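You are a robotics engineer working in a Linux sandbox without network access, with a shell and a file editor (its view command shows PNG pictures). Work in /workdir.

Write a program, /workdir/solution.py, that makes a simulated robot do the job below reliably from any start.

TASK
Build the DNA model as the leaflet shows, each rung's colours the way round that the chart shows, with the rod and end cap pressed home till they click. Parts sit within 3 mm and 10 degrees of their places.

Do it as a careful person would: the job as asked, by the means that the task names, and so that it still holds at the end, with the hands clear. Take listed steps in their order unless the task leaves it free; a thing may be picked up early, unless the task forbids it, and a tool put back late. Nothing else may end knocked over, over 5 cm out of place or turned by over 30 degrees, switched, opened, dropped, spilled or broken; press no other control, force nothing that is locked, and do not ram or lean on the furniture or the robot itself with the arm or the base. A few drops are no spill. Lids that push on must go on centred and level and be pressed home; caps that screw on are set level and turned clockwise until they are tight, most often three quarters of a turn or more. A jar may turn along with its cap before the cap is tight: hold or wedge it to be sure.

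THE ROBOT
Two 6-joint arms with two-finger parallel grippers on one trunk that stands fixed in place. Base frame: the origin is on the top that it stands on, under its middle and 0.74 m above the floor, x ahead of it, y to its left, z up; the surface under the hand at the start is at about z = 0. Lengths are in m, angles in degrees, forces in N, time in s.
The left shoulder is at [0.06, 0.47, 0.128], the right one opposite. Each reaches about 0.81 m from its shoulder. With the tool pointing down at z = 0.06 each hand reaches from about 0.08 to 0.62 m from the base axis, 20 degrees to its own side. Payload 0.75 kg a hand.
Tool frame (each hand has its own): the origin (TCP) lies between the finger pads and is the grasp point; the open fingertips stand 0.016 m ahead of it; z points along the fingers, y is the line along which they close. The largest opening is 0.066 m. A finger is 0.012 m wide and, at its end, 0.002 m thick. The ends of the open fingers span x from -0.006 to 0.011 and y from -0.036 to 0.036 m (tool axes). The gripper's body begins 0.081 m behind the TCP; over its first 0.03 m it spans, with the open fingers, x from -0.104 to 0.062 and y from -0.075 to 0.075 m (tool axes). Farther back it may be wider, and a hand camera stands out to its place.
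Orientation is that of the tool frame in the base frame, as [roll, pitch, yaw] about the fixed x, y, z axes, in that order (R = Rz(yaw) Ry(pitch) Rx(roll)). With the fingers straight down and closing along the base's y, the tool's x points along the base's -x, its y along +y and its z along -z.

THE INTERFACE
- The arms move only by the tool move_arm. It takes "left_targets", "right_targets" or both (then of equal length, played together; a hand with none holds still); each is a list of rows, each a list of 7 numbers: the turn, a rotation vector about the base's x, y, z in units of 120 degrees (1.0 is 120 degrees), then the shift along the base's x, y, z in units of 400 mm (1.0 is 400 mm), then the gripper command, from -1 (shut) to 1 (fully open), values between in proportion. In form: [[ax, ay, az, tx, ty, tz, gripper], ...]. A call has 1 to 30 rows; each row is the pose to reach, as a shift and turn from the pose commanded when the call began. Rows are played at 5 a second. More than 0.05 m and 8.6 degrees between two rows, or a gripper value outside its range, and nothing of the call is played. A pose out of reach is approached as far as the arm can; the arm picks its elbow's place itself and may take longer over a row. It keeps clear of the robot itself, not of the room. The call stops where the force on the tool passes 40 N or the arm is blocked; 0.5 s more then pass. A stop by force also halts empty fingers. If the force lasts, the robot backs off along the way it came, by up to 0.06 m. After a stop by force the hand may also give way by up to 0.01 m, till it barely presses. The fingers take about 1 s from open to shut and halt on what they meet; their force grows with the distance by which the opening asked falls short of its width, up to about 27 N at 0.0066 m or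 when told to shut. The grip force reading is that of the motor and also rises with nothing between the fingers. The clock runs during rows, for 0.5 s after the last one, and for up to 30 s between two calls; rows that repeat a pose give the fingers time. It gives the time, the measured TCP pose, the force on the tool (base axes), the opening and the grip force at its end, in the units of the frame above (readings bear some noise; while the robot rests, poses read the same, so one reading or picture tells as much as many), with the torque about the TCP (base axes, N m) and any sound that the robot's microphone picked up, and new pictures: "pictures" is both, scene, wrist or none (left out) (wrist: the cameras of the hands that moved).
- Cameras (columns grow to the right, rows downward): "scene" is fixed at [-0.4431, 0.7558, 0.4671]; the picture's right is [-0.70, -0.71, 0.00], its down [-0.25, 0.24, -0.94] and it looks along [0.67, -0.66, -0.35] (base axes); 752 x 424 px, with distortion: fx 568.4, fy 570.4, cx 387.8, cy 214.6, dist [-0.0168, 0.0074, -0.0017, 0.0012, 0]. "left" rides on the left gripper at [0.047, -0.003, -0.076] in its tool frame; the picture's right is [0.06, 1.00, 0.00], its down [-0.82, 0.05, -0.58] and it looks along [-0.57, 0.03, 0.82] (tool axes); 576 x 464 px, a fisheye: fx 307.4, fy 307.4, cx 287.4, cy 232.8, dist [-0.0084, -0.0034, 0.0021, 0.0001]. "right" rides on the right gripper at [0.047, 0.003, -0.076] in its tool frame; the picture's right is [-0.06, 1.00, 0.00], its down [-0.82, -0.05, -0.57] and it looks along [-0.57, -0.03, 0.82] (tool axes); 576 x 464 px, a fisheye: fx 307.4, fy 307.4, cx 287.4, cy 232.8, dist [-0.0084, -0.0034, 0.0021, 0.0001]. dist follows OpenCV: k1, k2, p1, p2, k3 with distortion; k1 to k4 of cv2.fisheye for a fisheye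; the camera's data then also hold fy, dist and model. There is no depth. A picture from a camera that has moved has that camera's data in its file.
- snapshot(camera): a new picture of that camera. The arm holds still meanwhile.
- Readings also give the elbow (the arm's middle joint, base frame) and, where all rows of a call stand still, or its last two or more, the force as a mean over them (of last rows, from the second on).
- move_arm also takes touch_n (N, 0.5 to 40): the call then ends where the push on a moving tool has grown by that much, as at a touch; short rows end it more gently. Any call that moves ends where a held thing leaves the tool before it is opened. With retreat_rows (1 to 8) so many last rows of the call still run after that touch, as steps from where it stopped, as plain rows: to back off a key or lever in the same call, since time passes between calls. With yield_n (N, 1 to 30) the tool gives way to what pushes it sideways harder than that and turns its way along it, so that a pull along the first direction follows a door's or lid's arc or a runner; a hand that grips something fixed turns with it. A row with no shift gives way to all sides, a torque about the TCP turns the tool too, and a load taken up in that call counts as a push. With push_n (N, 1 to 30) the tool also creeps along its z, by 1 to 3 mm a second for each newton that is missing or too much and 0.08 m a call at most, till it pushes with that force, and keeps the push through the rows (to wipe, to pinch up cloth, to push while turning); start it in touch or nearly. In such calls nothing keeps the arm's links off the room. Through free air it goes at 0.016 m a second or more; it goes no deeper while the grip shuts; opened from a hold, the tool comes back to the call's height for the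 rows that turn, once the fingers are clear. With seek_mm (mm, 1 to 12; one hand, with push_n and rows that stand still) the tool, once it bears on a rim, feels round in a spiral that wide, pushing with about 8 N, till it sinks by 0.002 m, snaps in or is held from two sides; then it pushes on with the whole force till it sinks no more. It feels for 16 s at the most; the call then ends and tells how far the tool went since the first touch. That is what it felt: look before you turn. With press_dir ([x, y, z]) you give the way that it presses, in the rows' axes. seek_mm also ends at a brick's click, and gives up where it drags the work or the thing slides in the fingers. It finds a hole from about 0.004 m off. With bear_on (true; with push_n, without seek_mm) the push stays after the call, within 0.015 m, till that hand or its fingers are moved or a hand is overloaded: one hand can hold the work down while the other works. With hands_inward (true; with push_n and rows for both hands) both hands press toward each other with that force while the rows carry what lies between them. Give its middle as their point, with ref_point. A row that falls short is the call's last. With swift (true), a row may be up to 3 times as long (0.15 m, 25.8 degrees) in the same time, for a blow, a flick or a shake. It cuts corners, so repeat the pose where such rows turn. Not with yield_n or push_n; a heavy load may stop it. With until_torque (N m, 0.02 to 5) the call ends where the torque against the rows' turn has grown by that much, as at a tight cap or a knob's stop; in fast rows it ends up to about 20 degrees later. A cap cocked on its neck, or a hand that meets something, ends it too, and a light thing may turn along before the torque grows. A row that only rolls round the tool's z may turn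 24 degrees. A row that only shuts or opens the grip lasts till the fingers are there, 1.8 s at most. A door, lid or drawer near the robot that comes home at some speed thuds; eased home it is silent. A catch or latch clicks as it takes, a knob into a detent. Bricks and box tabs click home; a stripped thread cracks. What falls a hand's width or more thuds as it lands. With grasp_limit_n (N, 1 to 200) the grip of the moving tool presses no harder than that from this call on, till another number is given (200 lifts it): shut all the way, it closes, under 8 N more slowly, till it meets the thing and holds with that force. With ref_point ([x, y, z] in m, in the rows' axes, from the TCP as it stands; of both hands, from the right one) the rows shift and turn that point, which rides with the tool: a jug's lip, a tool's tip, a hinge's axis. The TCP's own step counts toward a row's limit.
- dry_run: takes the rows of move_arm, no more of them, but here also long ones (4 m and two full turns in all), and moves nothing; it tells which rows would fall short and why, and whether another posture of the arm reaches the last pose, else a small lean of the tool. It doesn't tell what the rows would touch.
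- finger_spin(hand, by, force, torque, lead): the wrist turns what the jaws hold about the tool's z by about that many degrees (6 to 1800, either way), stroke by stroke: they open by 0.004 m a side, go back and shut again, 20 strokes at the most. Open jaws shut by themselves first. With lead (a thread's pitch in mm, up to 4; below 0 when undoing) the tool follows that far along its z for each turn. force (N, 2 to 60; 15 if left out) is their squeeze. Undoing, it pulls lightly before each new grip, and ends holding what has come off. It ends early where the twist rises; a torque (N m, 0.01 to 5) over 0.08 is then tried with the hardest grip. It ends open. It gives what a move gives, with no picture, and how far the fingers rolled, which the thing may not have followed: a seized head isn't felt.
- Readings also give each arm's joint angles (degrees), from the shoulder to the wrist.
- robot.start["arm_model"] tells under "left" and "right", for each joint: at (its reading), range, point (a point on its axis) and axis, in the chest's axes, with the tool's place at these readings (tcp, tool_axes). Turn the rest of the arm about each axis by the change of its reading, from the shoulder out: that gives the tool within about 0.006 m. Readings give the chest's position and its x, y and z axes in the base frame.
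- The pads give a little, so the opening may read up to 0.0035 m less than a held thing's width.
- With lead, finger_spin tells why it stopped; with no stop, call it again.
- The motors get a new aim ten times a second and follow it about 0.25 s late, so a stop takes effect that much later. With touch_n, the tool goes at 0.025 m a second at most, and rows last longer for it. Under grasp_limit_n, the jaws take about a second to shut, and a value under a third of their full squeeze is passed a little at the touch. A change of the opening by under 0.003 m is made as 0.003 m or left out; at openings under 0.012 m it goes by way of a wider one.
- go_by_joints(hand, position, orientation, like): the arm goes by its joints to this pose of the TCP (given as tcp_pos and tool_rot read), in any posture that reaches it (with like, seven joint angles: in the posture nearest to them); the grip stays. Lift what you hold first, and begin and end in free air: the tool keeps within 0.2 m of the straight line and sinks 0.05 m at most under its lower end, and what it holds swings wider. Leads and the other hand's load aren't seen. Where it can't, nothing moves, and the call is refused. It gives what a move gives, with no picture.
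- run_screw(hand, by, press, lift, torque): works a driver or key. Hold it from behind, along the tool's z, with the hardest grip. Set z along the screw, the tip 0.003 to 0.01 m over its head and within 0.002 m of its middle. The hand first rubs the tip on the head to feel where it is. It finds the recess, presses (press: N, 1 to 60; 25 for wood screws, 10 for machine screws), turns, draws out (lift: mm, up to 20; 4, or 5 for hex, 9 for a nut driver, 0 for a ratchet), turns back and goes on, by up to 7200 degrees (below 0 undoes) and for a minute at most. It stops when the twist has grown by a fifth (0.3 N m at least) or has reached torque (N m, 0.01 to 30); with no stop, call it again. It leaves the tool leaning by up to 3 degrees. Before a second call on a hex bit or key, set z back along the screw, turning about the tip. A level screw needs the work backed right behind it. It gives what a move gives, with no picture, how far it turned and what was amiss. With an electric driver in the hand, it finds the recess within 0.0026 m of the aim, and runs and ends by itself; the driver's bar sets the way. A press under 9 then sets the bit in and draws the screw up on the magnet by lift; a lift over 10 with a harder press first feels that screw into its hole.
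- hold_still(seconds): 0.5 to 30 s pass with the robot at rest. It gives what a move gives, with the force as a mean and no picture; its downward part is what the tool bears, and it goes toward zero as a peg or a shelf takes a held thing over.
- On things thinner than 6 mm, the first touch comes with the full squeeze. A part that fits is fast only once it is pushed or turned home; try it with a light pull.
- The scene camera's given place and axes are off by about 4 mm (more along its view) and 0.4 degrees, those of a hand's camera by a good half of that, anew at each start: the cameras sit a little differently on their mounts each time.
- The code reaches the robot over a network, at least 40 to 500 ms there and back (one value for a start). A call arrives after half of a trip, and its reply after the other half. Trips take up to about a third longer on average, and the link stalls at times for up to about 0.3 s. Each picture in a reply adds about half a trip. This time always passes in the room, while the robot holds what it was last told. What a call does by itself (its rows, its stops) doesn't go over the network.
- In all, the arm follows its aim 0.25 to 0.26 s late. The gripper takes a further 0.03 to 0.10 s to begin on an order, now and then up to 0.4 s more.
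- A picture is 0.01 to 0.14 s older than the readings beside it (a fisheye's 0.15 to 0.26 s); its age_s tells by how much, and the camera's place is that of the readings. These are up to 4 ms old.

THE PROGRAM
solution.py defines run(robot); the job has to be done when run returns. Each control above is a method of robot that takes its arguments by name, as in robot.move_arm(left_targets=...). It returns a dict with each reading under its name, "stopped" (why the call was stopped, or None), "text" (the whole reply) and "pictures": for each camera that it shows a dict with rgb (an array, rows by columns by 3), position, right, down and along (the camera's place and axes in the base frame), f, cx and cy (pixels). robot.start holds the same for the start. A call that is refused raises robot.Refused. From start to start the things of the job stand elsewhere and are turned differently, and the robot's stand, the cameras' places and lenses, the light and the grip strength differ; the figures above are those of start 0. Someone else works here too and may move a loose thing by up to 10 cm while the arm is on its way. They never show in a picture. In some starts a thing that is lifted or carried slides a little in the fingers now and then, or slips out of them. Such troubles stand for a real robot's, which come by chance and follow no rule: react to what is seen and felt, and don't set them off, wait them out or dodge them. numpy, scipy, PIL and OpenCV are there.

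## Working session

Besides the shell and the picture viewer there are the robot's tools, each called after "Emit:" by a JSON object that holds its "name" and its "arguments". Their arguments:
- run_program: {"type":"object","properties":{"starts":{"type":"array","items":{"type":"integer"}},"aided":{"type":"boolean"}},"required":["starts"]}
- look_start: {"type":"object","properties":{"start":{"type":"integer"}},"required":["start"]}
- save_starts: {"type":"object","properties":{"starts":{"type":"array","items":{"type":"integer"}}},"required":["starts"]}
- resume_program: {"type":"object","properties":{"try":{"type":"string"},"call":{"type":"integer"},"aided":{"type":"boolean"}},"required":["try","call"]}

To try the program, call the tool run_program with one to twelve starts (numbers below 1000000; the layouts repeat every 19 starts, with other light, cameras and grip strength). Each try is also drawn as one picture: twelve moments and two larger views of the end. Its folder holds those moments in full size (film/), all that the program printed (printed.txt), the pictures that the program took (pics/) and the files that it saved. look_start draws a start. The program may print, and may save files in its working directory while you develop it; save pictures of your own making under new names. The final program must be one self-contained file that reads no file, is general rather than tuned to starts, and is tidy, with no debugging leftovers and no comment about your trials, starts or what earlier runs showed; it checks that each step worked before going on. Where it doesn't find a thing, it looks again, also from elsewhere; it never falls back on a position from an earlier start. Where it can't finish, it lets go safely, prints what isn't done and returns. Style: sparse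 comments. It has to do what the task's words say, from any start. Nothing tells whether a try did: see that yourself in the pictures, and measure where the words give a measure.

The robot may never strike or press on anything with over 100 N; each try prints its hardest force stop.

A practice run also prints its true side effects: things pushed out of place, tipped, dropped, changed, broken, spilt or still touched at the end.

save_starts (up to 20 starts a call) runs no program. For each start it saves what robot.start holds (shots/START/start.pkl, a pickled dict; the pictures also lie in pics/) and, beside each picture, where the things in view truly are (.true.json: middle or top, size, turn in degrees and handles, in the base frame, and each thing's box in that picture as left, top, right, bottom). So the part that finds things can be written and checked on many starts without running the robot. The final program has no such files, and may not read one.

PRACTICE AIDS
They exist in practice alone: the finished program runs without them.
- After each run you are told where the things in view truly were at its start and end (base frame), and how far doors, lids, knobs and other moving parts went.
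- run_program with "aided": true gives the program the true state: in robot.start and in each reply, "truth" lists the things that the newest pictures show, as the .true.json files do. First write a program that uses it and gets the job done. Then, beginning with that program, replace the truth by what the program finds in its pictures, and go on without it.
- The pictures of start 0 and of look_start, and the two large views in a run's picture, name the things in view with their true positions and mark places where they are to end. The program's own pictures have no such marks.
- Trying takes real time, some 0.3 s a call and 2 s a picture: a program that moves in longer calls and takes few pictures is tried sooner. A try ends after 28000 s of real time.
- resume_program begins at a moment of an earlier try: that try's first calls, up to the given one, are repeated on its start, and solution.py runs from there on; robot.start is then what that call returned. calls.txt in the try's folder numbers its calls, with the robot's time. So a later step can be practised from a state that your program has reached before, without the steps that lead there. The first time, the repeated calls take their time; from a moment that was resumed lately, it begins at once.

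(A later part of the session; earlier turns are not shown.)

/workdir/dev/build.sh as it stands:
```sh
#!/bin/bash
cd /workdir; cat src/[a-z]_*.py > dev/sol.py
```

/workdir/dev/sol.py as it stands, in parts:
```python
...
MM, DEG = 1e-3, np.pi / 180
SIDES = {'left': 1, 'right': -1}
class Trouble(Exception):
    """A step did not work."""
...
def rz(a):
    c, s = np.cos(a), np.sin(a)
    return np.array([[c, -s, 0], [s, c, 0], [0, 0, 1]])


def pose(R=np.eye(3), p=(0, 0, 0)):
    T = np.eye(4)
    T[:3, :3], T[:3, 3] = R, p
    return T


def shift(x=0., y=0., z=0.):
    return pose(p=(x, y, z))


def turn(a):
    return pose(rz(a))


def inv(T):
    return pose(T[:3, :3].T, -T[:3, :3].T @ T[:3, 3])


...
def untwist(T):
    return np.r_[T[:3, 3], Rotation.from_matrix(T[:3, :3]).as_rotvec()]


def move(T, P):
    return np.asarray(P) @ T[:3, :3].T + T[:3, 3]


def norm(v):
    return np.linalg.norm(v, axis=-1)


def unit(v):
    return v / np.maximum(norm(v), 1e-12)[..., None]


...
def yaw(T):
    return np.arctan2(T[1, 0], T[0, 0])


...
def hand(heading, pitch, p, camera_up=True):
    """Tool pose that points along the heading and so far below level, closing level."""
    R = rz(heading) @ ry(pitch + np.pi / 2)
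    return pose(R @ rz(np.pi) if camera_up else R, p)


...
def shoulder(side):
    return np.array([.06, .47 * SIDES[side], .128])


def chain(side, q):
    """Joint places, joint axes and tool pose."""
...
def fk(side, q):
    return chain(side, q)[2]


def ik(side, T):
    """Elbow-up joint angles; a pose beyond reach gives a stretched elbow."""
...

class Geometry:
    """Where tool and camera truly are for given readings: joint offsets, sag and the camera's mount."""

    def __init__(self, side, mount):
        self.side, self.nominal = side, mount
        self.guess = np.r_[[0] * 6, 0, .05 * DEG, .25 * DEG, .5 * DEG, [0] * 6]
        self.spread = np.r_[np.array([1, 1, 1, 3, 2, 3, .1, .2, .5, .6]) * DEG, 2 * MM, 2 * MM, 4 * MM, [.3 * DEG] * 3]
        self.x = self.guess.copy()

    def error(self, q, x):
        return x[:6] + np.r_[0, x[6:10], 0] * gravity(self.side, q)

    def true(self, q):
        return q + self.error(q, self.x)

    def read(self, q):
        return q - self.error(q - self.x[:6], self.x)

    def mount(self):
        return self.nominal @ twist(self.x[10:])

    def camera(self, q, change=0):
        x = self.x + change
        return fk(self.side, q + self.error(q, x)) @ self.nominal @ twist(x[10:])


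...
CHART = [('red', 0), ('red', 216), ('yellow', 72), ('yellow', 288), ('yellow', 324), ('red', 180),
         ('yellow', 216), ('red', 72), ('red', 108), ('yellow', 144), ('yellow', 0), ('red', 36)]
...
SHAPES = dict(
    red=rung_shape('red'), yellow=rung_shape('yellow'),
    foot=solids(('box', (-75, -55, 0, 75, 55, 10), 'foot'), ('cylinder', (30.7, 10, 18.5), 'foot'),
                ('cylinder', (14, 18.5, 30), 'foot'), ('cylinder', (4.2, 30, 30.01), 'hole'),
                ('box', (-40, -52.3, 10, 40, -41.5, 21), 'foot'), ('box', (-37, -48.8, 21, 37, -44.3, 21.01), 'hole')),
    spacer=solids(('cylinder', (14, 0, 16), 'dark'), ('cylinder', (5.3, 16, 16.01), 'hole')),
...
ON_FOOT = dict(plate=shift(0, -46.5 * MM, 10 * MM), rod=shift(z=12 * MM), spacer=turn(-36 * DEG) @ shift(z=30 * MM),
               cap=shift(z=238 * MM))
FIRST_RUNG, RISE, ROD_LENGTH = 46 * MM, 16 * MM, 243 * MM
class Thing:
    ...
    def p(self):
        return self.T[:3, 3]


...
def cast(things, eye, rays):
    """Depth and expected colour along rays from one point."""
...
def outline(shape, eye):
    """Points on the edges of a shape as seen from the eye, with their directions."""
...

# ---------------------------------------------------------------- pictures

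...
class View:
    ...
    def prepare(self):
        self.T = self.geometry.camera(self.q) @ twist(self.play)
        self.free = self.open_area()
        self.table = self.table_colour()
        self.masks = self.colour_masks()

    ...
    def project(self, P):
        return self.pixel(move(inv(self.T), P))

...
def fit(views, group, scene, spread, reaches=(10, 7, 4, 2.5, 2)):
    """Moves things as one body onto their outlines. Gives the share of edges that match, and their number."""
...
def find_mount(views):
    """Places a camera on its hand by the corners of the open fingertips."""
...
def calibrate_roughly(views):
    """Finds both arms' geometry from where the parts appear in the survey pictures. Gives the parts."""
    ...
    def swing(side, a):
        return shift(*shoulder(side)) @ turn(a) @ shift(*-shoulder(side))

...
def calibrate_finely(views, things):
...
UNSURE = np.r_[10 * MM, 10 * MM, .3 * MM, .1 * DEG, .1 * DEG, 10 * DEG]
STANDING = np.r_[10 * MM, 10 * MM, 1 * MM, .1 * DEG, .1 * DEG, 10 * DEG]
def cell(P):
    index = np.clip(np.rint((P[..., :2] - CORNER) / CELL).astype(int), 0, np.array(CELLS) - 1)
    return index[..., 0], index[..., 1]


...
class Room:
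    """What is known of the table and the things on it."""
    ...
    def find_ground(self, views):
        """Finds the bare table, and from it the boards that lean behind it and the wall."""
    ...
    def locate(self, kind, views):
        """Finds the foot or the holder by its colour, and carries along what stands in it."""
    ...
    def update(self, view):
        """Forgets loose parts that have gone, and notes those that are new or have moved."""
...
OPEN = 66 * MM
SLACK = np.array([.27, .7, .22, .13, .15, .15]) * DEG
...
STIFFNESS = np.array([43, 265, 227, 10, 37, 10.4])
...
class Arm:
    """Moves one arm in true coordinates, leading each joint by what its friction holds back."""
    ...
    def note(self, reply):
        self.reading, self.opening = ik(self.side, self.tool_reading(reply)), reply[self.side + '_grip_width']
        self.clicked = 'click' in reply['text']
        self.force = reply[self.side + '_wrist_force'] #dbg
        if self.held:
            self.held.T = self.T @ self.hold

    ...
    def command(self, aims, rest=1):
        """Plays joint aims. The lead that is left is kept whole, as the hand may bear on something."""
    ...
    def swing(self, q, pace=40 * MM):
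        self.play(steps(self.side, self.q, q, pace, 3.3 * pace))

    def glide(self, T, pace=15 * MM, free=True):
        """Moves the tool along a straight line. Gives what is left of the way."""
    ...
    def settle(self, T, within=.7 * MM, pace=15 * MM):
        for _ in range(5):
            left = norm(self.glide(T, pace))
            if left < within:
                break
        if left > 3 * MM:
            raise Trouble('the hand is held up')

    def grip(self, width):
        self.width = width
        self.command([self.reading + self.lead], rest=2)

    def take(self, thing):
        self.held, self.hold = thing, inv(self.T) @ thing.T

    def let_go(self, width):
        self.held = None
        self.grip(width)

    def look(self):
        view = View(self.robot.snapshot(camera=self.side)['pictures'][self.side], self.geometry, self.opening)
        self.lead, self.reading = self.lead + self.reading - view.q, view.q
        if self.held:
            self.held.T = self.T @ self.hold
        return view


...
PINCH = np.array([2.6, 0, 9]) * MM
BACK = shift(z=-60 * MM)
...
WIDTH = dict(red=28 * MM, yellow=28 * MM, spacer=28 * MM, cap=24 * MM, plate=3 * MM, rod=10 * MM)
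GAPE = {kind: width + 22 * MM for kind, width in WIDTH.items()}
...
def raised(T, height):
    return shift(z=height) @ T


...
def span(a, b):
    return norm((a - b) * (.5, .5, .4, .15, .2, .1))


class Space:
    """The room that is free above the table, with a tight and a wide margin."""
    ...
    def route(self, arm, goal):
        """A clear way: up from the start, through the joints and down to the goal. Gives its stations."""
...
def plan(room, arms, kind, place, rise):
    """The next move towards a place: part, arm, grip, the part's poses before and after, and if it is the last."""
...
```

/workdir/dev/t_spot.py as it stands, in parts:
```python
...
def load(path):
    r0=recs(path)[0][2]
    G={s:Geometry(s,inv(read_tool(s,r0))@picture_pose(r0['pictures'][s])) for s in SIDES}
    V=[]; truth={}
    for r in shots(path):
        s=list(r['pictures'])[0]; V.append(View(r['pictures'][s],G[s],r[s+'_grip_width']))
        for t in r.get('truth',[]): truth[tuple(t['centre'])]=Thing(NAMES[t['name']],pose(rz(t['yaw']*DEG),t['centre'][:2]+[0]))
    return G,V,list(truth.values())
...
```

```bash
cd /workdir; cat > src/h_task.py <<'E'


# ---------------------------------------------------------------- the job

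# Places of the left tool for looking round: x, y, z, heading, pitch, camera up. The right one's are mirrored.
PARK = (.3, .42, .32, 0, 90, False)
SURVEY = [(.4, .42, .32, 0, 90, False), (.4, .2, .31, 0, 90, False), (.26, .16, .31, 0, 95, False),
          (.24, .42, .32, 0, 95, False), (.17, .25, .31, -20, 100, False), (.27, .07, .29, -70, 70, False),
          (.3, .04, .29, -100, 50, True), (.3, .04, .16, -100, 50, True), (.27, .06, .16, -25, 55, True),
          (.27, .06, .29, -25, 50, True)]
HOMEWARD = (.27, .12, .3, 0, 90, False)

# The height over the table at which a part first meets the model.
MOUTH = dict(plate=21 * MM, rod=30 * MM)
IN_HAND = np.r_[3 * MM, 3 * MM, 3 * MM, 4 * DEG, 4 * DEG, 4 * DEG]


def station(arm, x, y, z, heading, pitch, camera_up):
    s = SIDES[arm.side]
    return hand(heading * s * DEG, pitch * DEG, (x, y * s, z), camera_up)


class Job:
    def __init__(self, robot):
        self.arms, self.room = [Arm(robot, side) for side in SIDES], Room()

    @property
    def foot(self):
        return self.room.model[0]

    def survey(self):
        room, views = self.room, []
        for arm in self.arms:
            inward = .2 * (shoulder(arm.side) - arm.T[:3, 3])
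            arm.glide(shift(*inward[:2], .32 - arm.T[2, 3]) @ arm.T, 30 * MM)
        for arm in self.arms:
            arm.swing(ik(arm.side, station(arm, *PARK)))
        for arm in self.arms:
            for place in SURVEY + [HOMEWARD, PARK]:
                arm.swing(ik(arm.side, station(arm, *place)))
                views += [arm.look()] if place in SURVEY else []
            find_mount(views[-len(SURVEY):][:5])
        room.things = calibrate_roughly(views)
        room.find_ground(views)
        room.things = [t for t in room.things if room.table[cell(t.p)]]
        for kind in ('foot', 'holder'):
            if not room.locate(kind, views):
                raise Trouble(f'no {kind} in sight')
        calibrate_finely(views, room.things)
        for view in views:
            view.prepare()
            room.update(view)

    def travel(self, arm, goal):
        for other in self.arms:
            if other is not arm and norm((other.T - station(other, *PARK))[:3, 3]) > .03:
                self.follow(other, station(other, *PARK))
        self.follow(arm, goal)

    def follow(self, arm, goal):
        way = Space(self.room, [arm.held]).route(arm, goal)
        if span(arm.q, way[0]) > 1 * MM:
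            arm.glide(fk(arm.side, way[0]), 25 * MM)
        for q in way[1:]:
            arm.swing(q)
        arm.glide(goal, 25 * MM)

    def pick(self, arm, part, grip):
        room, expected = self.room, part.T
        arm.width = OPEN
        self.travel(arm, part.T @ grip.T @ BACK)
        view = arm.look()
        group = room.stored if part in room.stored else [part]
        share, count = fit([view], group, room.things, UNSURE)
        show(view, 'pick', part.kind, share, count, expected, part) #dbg
        if share < .55 or count < 20:
            raise Trouble('it is not where it was')
        arm.width = GAPE[part.kind]
        arm.glide(part.T @ grip.T @ shift(z=-15 * MM))
        arm.settle(part.T @ grip.T, pace=6 * MM)
        arm.grip(0)
        print('   opening', arm.opening, (untwist(inv(grip.T) @ inv(part.T) @ arm.T) / np.r_[[MM] * 3, [DEG] * 3]).round(1)) #dbg
        if abs(arm.opening + 1.5 * MM - WIDTH[part.kind]) > 3.5 * MM:
            raise Trouble('the grip missed')
        part.T = shift(*arm.T[:3, 1] * move(inv(arm.T), move(part.T @ grip.T, PINCH))[1] * -1) @ part.T
        arm.take(part)
        if part in room.stored:
            room.stored.remove(part)
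            arm.glide(raised(arm.T, 35 * MM), 5 * MM)

    def lay(self, arm, place):
        part = arm.held
        self.travel(arm, raised(place, 25 * MM) @ inv(arm.hold))
        arm.settle(raised(place, .5 * MM) @ inv(arm.hold), 1.2 * MM, 6 * MM)
        arm.let_go(GAPE[part.kind])
        part.T = pose(rz(yaw(part.T)), part.p * (1, 1, 0))
        arm.glide(arm.T @ BACK)

    def insert(self, arm, seat):
        room, part = self.room, arm.held
        mouth = MOUTH.get(part.kind, ON_FOOT['rod'][2, 3] + ROD_LENGTH) - seat[2, 3]

        def tool(height):
            return raised(self.foot.T @ seat, height) @ inv(arm.hold)

        aside = 0 if part.kind == 'plate' else 28 * MM
        self.travel(arm, tool(mouth + 20 * MM) @ shift(y=aside))
        view = arm.look()
        before = self.foot.T #dbg
        share, count = fit([view], room.model, room.things, STANDING)
        show(view, 'tower', part.kind, share, count, before, self.foot) #dbg
        before = part.T #dbg
        share, count = fit([view], [part], room.things, IN_HAND, (12, 8, 5, 3, 2))
        show(view, 'held', part.kind, share, count, before, part) #dbg
        arm.take(part)
        arm.glide(tool(mouth + 12 * MM))
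        arm.settle(tool(mouth + 6 * MM), .5 * MM)
        arm.look() #dbg
        left = arm.glide(tool(mouth - 7 * MM), 3 * MM, free=False)
        if left[2] < -3 * MM:
            arm.look() #dbg
            raise Trouble('it does not go in')
        if part.kind in ('rod', 'cap'):
            press_test(self, arm, tool) #dbg
        else:
            for height in np.linspace(mouth - 7 * MM, 7 * MM, int(mouth / .06) + 2)[1:] if mouth > .02 else ():
                arm.glide(tool(height), 5 * MM)
            arm.glide(tool(0), 3 * MM)
        arm.let_go(GAPE[part.kind])
        part.T = self.foot.T @ seat
        room.model.append(part)
        arm.glide(arm.T @ BACK)
        view = arm.look()
        share, count = fit([view], room.model, room.things, STANDING)
        before = part.T #dbg
        trial = Thing(part.kind, part.T)
        share, count = fit([view], [trial], [t for t in room.things if t is not part], IN_HAND, (8, 5, 3, 2))
        show(view, 'seated', part.kind, share, count, before, trial) #dbg

    def mount(self, kind, seat):
        rise = MOUTH.get(kind, ON_FOOT['rod'][2, 3] + ROD_LENGTH) - seat[2, 3] + 20 * MM
        while True:
            part, arm, grip, part.T, place, last = plan(self.room, self.arms, kind, self.foot.T @ seat, rise)
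            print('  move', kind, arm.side, grip.name, part.p.round(3), place[:3, 3].round(3), last) #dbg
            self.pick(arm, part, grip)
            if last:
                return self.insert(arm, inv(self.foot.T) @ place)
            self.lay(arm, place)


STEPS = ([(kind, ON_FOOT[kind]) for kind in ('plate', 'rod', 'spacer')]
         + [(kind, turn(a * DEG) @ shift(z=FIRST_RUNG + k * RISE)) for k, (kind, a) in enumerate(CHART)]
         + [('cap', ON_FOOT['cap'])])


def run(robot):
    job = Job(robot)
    job, first = begin(job, robot) #dbg
    for k, (kind, seat) in enumerate(STEPS):
        if k < first: continue #dbg
        checkpoint(job, robot, k) #dbg
        job.mount(kind, seat)
E
cat > dev/tail.py <<'E'


import pickle as _pk, io as _io, traceback as _tb
np.set_printoptions(suppress=True, linewidth=200)
class _Rec:
    def __init__(s, robot):
        s._r, s.start, s.Refused, s.n, s.last = robot, robot.start, robot.Refused, 0, robot.start
        s._f = open('rec.pkl', 'wb'); _pk.dump(('start', {}, robot.start), s._f)
    def __getattr__(s, name):
        def call(**kw):
            r = getattr(s._r, name)(**kw); s.n += 1
            if 'time' in r: s.last = r
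            if 'truth' in r and r.get('pictures'): s.truth = r['truth']
            _pk.dump((name, kw, r), s._f); s._f.flush()
            extra = [k for k in r if k not in _KNOWN and not k.startswith(('left', 'right'))]
            if extra: print('   REPLY', s.n, {k: r[k] for k in extra})
            return r
        return call
_KNOWN = ('stopped', 'text', 'time', 'chest position', 'chest axes', 'truth', 'pictures', 'taken')
_J = {}
class _Un(_pk.Unpickler):
    def find_class(s, m, n): return globals()[n] if n in ('Job', 'Arm', 'Room', 'Thing', 'Geometry', 'Grip') else super().find_class(m, n)
def _plain(o, seen):
    if type(o).__name__ in ('Job', 'Arm', 'Room', 'Thing', 'Geometry', 'Grip'):
        if id(o) not in seen:
            seen[id(o)] = d = {'__c': type(o).__name__}
            d.update({k: _plain(v, seen) for k, v in o.__dict__.items() if k not in ('robot', 'shape')})
        return seen[id(o)]
    if isinstance(o, (list, tuple)): return type(o)(_plain(v, seen) for v in o)
    return o
def _live(o, seen, robot=None):
    if isinstance(o, dict) and '__c' in o:
        if id(o) not in seen:
            seen[id(o)] = x = object.__new__(globals()[o['__c']])
            x.__dict__.update({k: _live(v, seen, robot) for k, v in o.items() if k != '__c'})
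            if o['__c'] == 'Thing': x.shape = SHAPES[x.kind]
            if o['__c'] in ('Arm', 'Job'): x.robot = robot
        return seen[id(o)]
    if isinstance(o, (list, tuple)): return type(o)(_live(v, seen, robot) for v in o)
    return o
class _Stop(BaseException): pass
def begin(job, robot):
    first = 0
    if RESUME:
        d, first, robot.n = _pk.load(open(RESUME, 'rb'))
        job = _live(d, {}, robot)
        for a in job.arms: a.note(robot.start)
    _J['job'], _J['robot'] = job, robot
    if not RESUME: job.survey()
    return job, first
def checkpoint(job, robot, k):
    _pk.dump((_plain(job, {}), k, robot.n), open('ck%02d.pkl' % k, 'wb'))
    print('STEP', k, STEPS[k][0], 'after call', robot.n, 't %.0f' % robot.last['time'])
    if k >= STOP: raise _Stop()
def show(v, tag, kind, share, count, before, thing, S=2):
    job, n = _J['job'], _J['robot'].n
    d = untwist(inv(before) @ thing.T) / np.r_[[MM] * 3, [DEG] * 3]
    print('  ', n, tag, kind, 'share %.2f' % share, count, d.round(1))
    things = job.room.things if thing in job.room.things else [t for t in job.room.things if t is not job.room.model[-1]] + [thing]
    _pk.dump((_plain(job, {}), before, [a.geometry for a in job.arms].index(v.geometry), v.opening), open('st%03d_%s.pkl' % (n, tag), 'wb')) if STATES else 0
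    im = cv2.resize(np.ascontiguousarray(v.rgb[:, :, ::-1]).astype(np.uint8), None, fx=S, fy=S, interpolation=cv2.INTER_CUBIC)
    for t in things:
        if norm(t.p - v.eye) > .42: continue
        W = move(t.T, outline(t.shape, move(inv(t.T), v.eye))[0])
        ok = cast(things, v.eye, unit(W - v.eye))[0] > norm(W - v.eye) - .0012
        for u in np.clip(v.project(W[ok]), -9, 999): cv2.circle(im, tuple(np.round((u + .5) * S - .5).astype(int).tolist()), 1, (255, 0, 255), -1)
    cv2.imwrite('ov%03d_%s.jpg' % (n, tag), im)
_run = run
def run(robot):
    try: _run(_Rec(robot))
    except _Stop: pass
    except Exception: print(_tb.format_exc()[-900:])
E
cat > dev/mk.sh <<'E'
#!/bin/bash
# usage: mk.sh STOP [RESUME_FILE] ; builds the development solution
cd /workdir; dev/build.sh
{ cat dev/sol.py dev/tail.py; [ -f dev/extra.py ] && cat dev/extra.py; echo "STOP, RESUME, STATES = ${1:-99}, '${2:+/workdir/runs/$2}', True"; } > solution.py
python -c "import ast;ast.parse(open('/workdir/solution.py').read())"
E
chmod +x dev/mk.sh
cat > dev/extra.py <<'E'
def press_test(job, arm, tool):
    T0 = tool(0)
    arm.glide(tool(3 * MM), 3 * MM, free=False)
    arm.look()
    q = arm.geometry.read(ik(arm.side, T0))
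    places, axes, T = chain(arm.side, q)
    tau = -np.cross(axes, move(T, PINCH) - places)[:, 2]
    print('tau per N', tau.round(3))
    for F in (0, 3, 6, 9, 12, 16, 20, 25, 30):
        arm.command([q + np.clip(tau * F * 3, -1, 1) * SLACK + tau * F / STIFFNESS], rest=3)
        print('F', F, (untwist(arm.T @ inv(T0))[3:] / DEG).round(1), ((arm.T - T0)[:3, 3] / MM).round(1), np.round(arm.force, 1), 'dq', ((arm.reading - q) / DEG).round(2), 'lead', (arm.lead / DEG).round(2), arm.clicked)
        if arm.clicked: break
    arm.look()
    arm.command([q], rest=3)
    print('released', ((arm.T - T0)[:3, 3] / MM).round(1), np.round(arm.force, 1))
    arm.look()
E
dev/mk.sh 2
```

```text
(no output)
```

Emit:
{"name": "run_program", "arguments": {"starts": [2], "aided": true}}

```text
start 2: the program ran to its end; ended at 167 s after 104 calls; force stops 0; side effects: dna plate is still touched; picture: runs/008_start2/film.png
truly, at the start (base frame, m): model foot middle [0.239, -0.009, 0.017], turned -96.0 degrees; black spacer middle [0.41, 0.391, 0.01], turned 177.0 degrees; red and green rung middle [0.214, -0.255, 0.012], turned 176.0 degrees; red and green rung middle [0.411, 0.303, 0.012], turned -8.0 degrees; yellow and blue rung middle [0.219, 0.194, 0.012], turned 179.0 degrees; yellow and blue rung middle [0.44, 0.084, 0.012], turned 177.0 degrees; yellow and blue rung middle [0.395, -0.309, 0.012], turned 12.0 degrees; red and green rung middle [0.234, 0.119, 0.012], turned -10.0 degrees; yellow and blue rung middle [0.428, 0.015, 0.012], turned -2.0 degrees; red and green rung middle [0.138, 0.313, 0.012], turned -64.0 degrees; red and green rung middle [0.431, 0.228, 0.012], turned -7.0 degrees; yellow and blue rung middle [0.227, -0.155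, 0.012], turned 151.0 degrees; yellow and blue rung middle [0.398, -0.199, 0.012], turned -1.0 degrees; red and green rung middle [0.212, -0.38, 0.012], turned 142.0 degrees; name plate middle [0.351, -0.408, 0.043], turned -11.0 degrees; centre rod middle [0.423, -0.421, 0.13], turned -101.0 degrees
truly, at the end (base frame, m): model foot middle [0.239, -0.009, 0.017], turned -96.0 degrees; black spacer middle [0.41, 0.391, 0.01], turned 177.0 degrees; red and green rung middle [0.214, -0.255, 0.012], turned 176.0 degrees; red and green rung middle [0.411, 0.303, 0.012], turned -8.0 degrees; yellow and blue rung middle [0.219, 0.194, 0.012], turned 179.0 degrees; yellow and blue rung middle [0.44, 0.084, 0.012], turned 177.0 degrees; yellow and blue rung middle [0.395, -0.309, 0.012], turned 12.0 degrees; red and green rung middle [0.234, 0.119, 0.012], turned -10.0 degrees; yellow and blue rung middle [0.428, 0.015, 0.012], turned -2.0 degrees; red and green rung middle [0.138, 0.313, 0.012], turned -64.0 degrees; red and green rung middle [0.431, 0.228, 0.012], turned -7.0 degrees; yellow and blue rung middle [0.227, -0.155, 0.012], turned 151.0 degrees; yellow and blue rung middle [0.398, -0.199, 0.012], turned -1.0 degrees; red and green rung middle [0.212, -0.38, 0.012], turned 142.0 degrees; name plate middle [0.195, -0.004, 0.028], turned -96.0 degrees; centre rod middle [0.238, -0.009, 0.135], turned -51.0 degrees
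8] [ 2.7  2.2 12.2] dq [-0.53 -0.36 -0.23  2.   -0.23 -0.25] lead [ 0.53  1.68  0.94  1.99 -0.04  0.25] False
F 9 [ 1.1  2.5 -2. ] [ 0.5 -2.2  0.7] [ 5.1  2.2 15.5] dq [-0.67 -0.48 -0.38  3.15 -0.16 -0.3 ] lead [ 0.67  2.12  1.34  2.76 -0.25  0.3 ] False
F 12 [ 1.8  4.1 -3. ] [-0.1 -2.6 -1. ] [ 6.5  5.5 17.6] dq [-1.03 -0.58 -0.44  4.8  -0.68 -0.23] lead [1.03 2.52 1.65 3.04 0.13 0.22] False
F 16 [ 1.8  6.7 -4.2] [ -6.   -4.3 -10. ] [ 7.8  9.  14.7] dq [-1.02 -0.11 -0.36  7.72 -1.11 -0.3 ] lead [1.02 2.46 1.89 2.69 0.4  0.29] False
   REPLY 104 {'stopped in row 3 (right hand)': 'the held thing left the tool; the commanded pose is now the measured one'}
time: 166.6
left_tcp_pos: [0.2988, 0.4192, 0.32]
left_tool_rot: [180.0, 0.3, -179.7]
left_wrist_force: [0.1, -0.4, -0.5]
left_mean force: [0.05, 0.12, 0.09]
left_moment: [-0.01, 0.01, -0.01]
left_grip_width: 0.066
left_gripper_force: 0.1
left_joint angles: [12.1, -19.4, 0.0, 92.2, -0.1, 107.0, 12.3]
left_elbow: [0.018, 0.4791, 0.431]
right_tcp_pos: [0.2143, -0.0321, 0.0471]
right_tool_rot: [-179.9, -35.4, 18.0]
right_wrist_force: [0.3, -1.0, 1.0]
right_mean force: [0.46, 1.5, 3.53]
right_moment: [0.13, 0.04, -0.03]
right_grip_width: 0.0
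right_gripper_force: 22.8
right_joint angles: [83.7, 20.8, 0.0, 105.4, -45.7, 47.5, -84.5]
right_elbow: [0.078, -0.309, 0.387]
right joints allow a turn about the tool's z of: [260.0, -90.0]
chest position: [-0.0, 0.0, 0.1279]
chest axes: [[1.0, 0.0, 0.0], [0.0, 1.0, 0.0], [0.0, 0.0, 1.0]]
stopped in row 3 (right hand): the held thing left the tool; the commanded pose is now the measured one
le "solution.py", line 1344, in run
    try: _run(_Rec(robot))
         ~~~~^^^^^^^^^^^^^
  File "solution.py", line 1274, in run
    job.mount(kind, seat)
    ~~~~~~~~~^^^^^^^^^^^^
  File "solution.py", line 1259, in mount
    return self.insert(arm, inv(self.foot.T) @ place)
           ~~~~~~~~~~~^^^^^^^^^^^^^^^^^^^^^^^^^^^^^^^
  File "solution.py", line 1236, in insert
    press_test(self, arm, tool) #dbg
    ~~~~~~~~~~^^^^^^^^^^^^^^^^^
  File "solution.py", line 1356, in press_test
    arm.command([q + np.clip(tau * F * 3, -1, 1) * SLACK + tau * F / STIFFNESS], rest=3)
    ~~~~~~~~~~~^^^^^^^^^^^^^^^^^^^^^^^^^^^^^^^^^^^^^^^^^^^^^^^^^^^^^^^^^^^^^^^^^^^^^^^^^
  File "solution.py", line 867, in command
    raise Trouble(reply['stopped'] or 'a pose is out of reach')
<run_path>.Trouble: stopped in row 3 (right hand): the held thing left the tool; the commanded pose is now the measured one
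```

```bash
cd /workdir; head -80 runs/008_start2/printed.txt | cut -c1-200; ls runs/008_start2
```

```text
   glide left 88 [ 0.  -0.6 -2.8] 0.37 [ 2.1 -3.8  3.4] [ 0.05 -0.56  0.22 -0.13 -0.15  0.1 ]
   glide right 98 [ 0.7 -0.1 -2.5] 0.44 [3.7 3.1 2.8] [-0.13 -0.48  0.22  0.04  0.11 -0.02]
locate foot 1.05
  ways [(0.6852861035422343, 503), (0.8349381017881705, 607)]
locate holder 0.9
  ways [(0.7318611987381703, 464), (0.8656294200848657, 612)]
calibration 111 0.2678069311936362
STEP 0 plate after call 50 t 87
  plan plate ends 15 merit 11
  move plate right (0, 75, 0, True) [ 0.356 -0.403  0.026] [ 0.195 -0.002  0.01 ] True
   glide right 4 [3.4 1.5 1.9] 0.59 [ 0.7 -0.5 -2.9] [ 0.27 -0.25 -0.22  0.13  0.15  0.15]
   53 pick plate share 0.94 151 [-0.9 -1.  -0.1  0.  -0.  -0.1]
   glide right 44 [-2.2 -0.7 -1.5] 0.76 [-0.4  0.5  1.9] [-0.27  0.53  0.22 -0.05 -0.15  0.15]
   glide right 16 [-0.6  0.3  1.2] 0.13 [-0.4  0.5  1.6] [-0.08  0.42  0.22 -0.13  0.06  0.15]
   glide right 1 [-0.   1.4 -1.3] 0.7 [ 3.3  0.5 -1.2] [ 0.27 -0.22 -0.07 -0.02  0.15 -0.15]
   glide right 2 [ 2.8 -0.4  2.7] 0.73 [-2.4  0.5 -0.1] [ 0.17  0.45 -0.22 -0.13 -0.06 -0.04]
   glide right 4 [ 0.9  1.  -1.1] 0.17 [ 0.4  0.3 -2.2] [-0.2  -0.29 -0.22 -0.01 -0.15  0.14]
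   glide right 2 [-0.1  0.5  0.8] 0.45 [-3.3 -0.9  0.8] [-0.23  0.61 -0.22  0.13  0.12 -0.15]
   opening 0.0018 [-0.8  0.   1.4 -0.1 -0.3  0.5]
   glide right 35 [ 0.  -1.1 -1.3] 0.44 [-0.7  0.5 -2.7] [-0.22 -0.39 -0.22 -0.11  0.15 -0.04]
   glide right 30 [ 0.8  0.  -1.5] 0.12 [ 1.1  0.  -2.7] [-0.2  -0.42 -0.15 -0.01 -0.15  0.07]
   glide right 5 [-0.8 -1.8  6.3] 0.65 [ 2.4  6.3 -0.3] [-0.18 -0.7   0.22 -0.01 -0.15 -0.03]
   65 tower plate share 0.90 101 [-1.8  0.7 -1.6 -0.  -0.  -0.2]
   65 held plate share 1.00 17 [ 0.7 -0.4  0.8 -0.1 -0.2 -0.4]
   glide right 4 [-1.   0.8  1.9] 0.51 [ 2.7  8.3 -0.1] [ 0.27 -0.7   0.22  0.06 -0.15 -0.15]
   glide right 4 [-0.5  0.3  0.1] 0.31 [ 2.   8.4 -1.3] [ 0.27 -0.69  0.18  0.11 -0.15 -0.15]
   glide right 1 [-0.2  0.3  0.2] 0.39 [ 2.1  7.9 -0.7] [ 0.27 -0.38 -0.22  0.01  0.15  0.14]
   glide right 13 [ 0.1  1.1 -2.2] 0.49 [0.4 0.4 1.9] [ 0.2   1.21 -0.26  0.11 -0.04  0.49]
   glide right 6 [ 0.2  0.2 -2.7] 0.43 [-0.1 -1.3  1.9] [ 0.13  0.7  -0.22  0.13 -0.15  0.15]
   glide right 60 [1.6 1.9 3.2] 0.65 [-2.4 -9.4 -1.4] [ 0.19  0.7  -0.22 -0.07  0.15 -0.15]
   74 seated plate share 0.32 23 [-0.  -0.5  0.1  0.5  0.   0. ]
STEP 1 rod after call 74 t 128
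  plan rod ends 15 merit 20
  move rod right (0, 44, 0, True) [ 0.427 -0.417  0.008] [ 0.243 -0.005  0.011] True
   glide right 7 [-0.8  0.2 -3.2] 0.63 [-0.7  0.7  1.9] [-0.09  0.7   0.22 -0.03  0.08  0.15]
   77 pick rod share 0.55 111 [ 0.8  1.4  0.  -0.  -0.   0.2]
   glide right 48 [-0.4  0.9 -0.5] 0.31 [0.1 1.2 1.4] [-0.09  0.7  -0.01  0.08  0.15  0.15]
   glide right 15 [-0.4  0.8  0.9] 0.25 [0.2 1.3 1.8] [-0.12  0.7  -0.03  0.13  0.15 -0.15]
   glide right 1 [1.  1.  1.2] 0.18 [-0.8 -1.   0.9] [ 0.27  0.64 -0.22  0.13  0.15 -0.15]
   glide right 2 [1.5 1.2 1.2] 0.44 [-2.2 -2.1 -0.3] [ 0.25  0.54 -0.22  0.12 -0.1  -0.15]
   glide right 2 [ 0.4  0.1 -0.7] 0.29 [ 0.1  0.3 -3. ] [ 0.22 -0.63 -0.17  0.01 -0.15  0.15]
   glide right 1 [-0.7 -1.1 -0.7] 0.4 [ 0.   0.3 -2.6] [ 0.2  -0.5  -0.06 -0.13  0.05  0.15]
   opening 0.0085 [ 0.6 -1.2 -1.4  0.4 -0.1  0.1]
   glide right 35 [-0.3  0.1  0.5] 0.16 [ 0.2  0.3 -3.5] [ 0.13 -0.7  -0.22  0.13  0.12 -0.15]
   glide right 3 [-1.4 -0.4  0.1] 0.22 [-1.  -2.1 -0.1] [ 0.27  0.7  -0.22 -0.1   0.15  0.15]
   88 tower rod share 0.79 30 [ 1.8 -0.7 -0.  -0.  -0.   0.1]
   88 held rod share 0.78 21 [ 2.4  0.5  0.7  0.5 -1.3  0. ]
   glide right 28 [0.4 0.8 1. ] 0.26 [-0.4 -4.3 -1.3] [ 0.17  0.66 -0.22  0.13  0.01 -0.15]
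   glide right 5 [ 0.  -0.7 -0.1] 0.2 [ 0.7 -1.8  1.6] [-0.27  0.54  0.22  0.02 -0.15  0.11]
   glide right 1 [ 0.4 -0.3  0.5] 0.23 [-0.4  0.8 -2.4] [-0.27 -0.7   0.22 -0.13 -0.15  0.15]
   glide right 1 [ 0.2 -1.7 -1.5] 0.62 [ 0.9  5.1 -0.9] [-0.26 -0.58  0.22  0.11  0.15  0.15]
   glide right 2 [-0.3  0.1 -0.3] 0.2 [-0.3 -0.2  1. ] [-0.2   0.7   0.22 -0.01  0.15  0.15]
   glide right 13 [-2.  -1.3 -2.2] 0.34 [0.8 2.  2.2] [-0.06  0.69  0.62 -0.11 -0.17  0.78]
   glide right 10 [-2.2 -0.7 -1.4] 0.4 [0.5 0.7 2.6] [0.56 0.82 0.2  0.22 0.28 0.2 ]
tau per N [-0.     0.479  0.325  0.112 -0.023 -0.   ]
F 0 [ 0.3 -0.2  0.2] [2.1 0.7 4.3] [ 1.5  1.2 -0.1] dq [-0.28 -0.41 -0.17  0.03 -0.15 -0.59] lead [ 0.28  0.41  0.17 -0.03  0.15  0.59] False
F 3 [ 0.3  0.7 -0.6] [ 0.6 -0.6  0.8] [1.4 0.6 9.4] dq [-0.25 -0.17 -0.2   1.04  0.01 -0.25] lead [ 0.25  1.18  0.67  1.01 -0.15  0.25] False
F 6 [ 0.8  1.6 -1.3] [ 1.  -1.3  0.8] [ 2.7  2.2 12.2] dq [-0.53 -0.36 -0.23  2.   -0.23 -0.25] lead [ 0.53  1.68  0.94  1.99 -0.04  0.25] False
F 9 [ 1.1  2.5 -2. ] [ 0.5 -2.2  0.7] [ 5.1  2.2 15.5] dq [-0.67 -0.48 -0.38  3.15 -0.16 -0.3 ] lead [ 0.67  2.12  1.34  2.76 -0.25  0.3 ] False
F 12 [ 1.8  4.1 -3. ] [-0.1 -2.6 -1. ] [ 6.5  5.5 17.6] dq [-1.03 -0.58 -0.44  4.8  -0.68 -0.23] lead [1.03 2.52 1.65 3.04 0.13 0.22] False
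F 16 [ 1.8  6.7 -4.2] [ -6.   -4.3 -10. ] [ 7.8  9.  14.7] dq [-1.02 -0.11 -0.36  7.72 -1.11 -0.3 ] lead [1.02 2.46 1.89 2.69 0.4  0.29] False
   REPLY 104 {'stopped in row 3 (right hand)': 'the held thing left the tool; the commanded pose is now the measured one'}
time: 166.6
left_tcp_pos: [0.2988, 0.4192, 0.32]
left_tool_rot: [180.0, 0.3, -179.7]
left_wrist_force: [0.1, -0.4, -0.5]
left_mean force: [0.05, 0.12, 0.09]
left_moment: [-0.01, 0.01, -0.01]
left_grip_width: 0.066
left_gripper_force: 0.1
left_joint angles: [12.1, -19.4, 0.0, 92.2, -0.1, 107.0, 12.3]
left_elbow: [0.018, 0.4791, 0.431]
right_tcp_pos: [0.2143, -0.0321, 0.0471]
right_tool_rot: [-179.9, -35.4, 18.0]
right_wrist_force: [0.3, -1.0, 1.0]
right_mean force: [0.46, 1.5, 3.53]
right_moment: [0.13, 0.04, -0.03]
right_grip_width: 0.0
right_gripper_force: 22.8
right_joint angles: [83.7, 20.8, 0.0, 105.4, -45.7, 47.5, -84.5]
calls.txt
ck00.pkl
ck01.pkl
film
film.png
ov053_pick.jpg
ov065_held.jpg
ov065_tower.jpg
ov074_seated.jpg
ov077_pick.jpg
ov088_held.jpg
ov088_tower.jpg
pics
printed.txt
rec.pkl
solution.py
st053_pick.pkl
st065_held.pkl
st065_tower.pkl
st074_seated.pkl
st077_pick.pkl
st088_held.pkl
st088_tower.pkl
```

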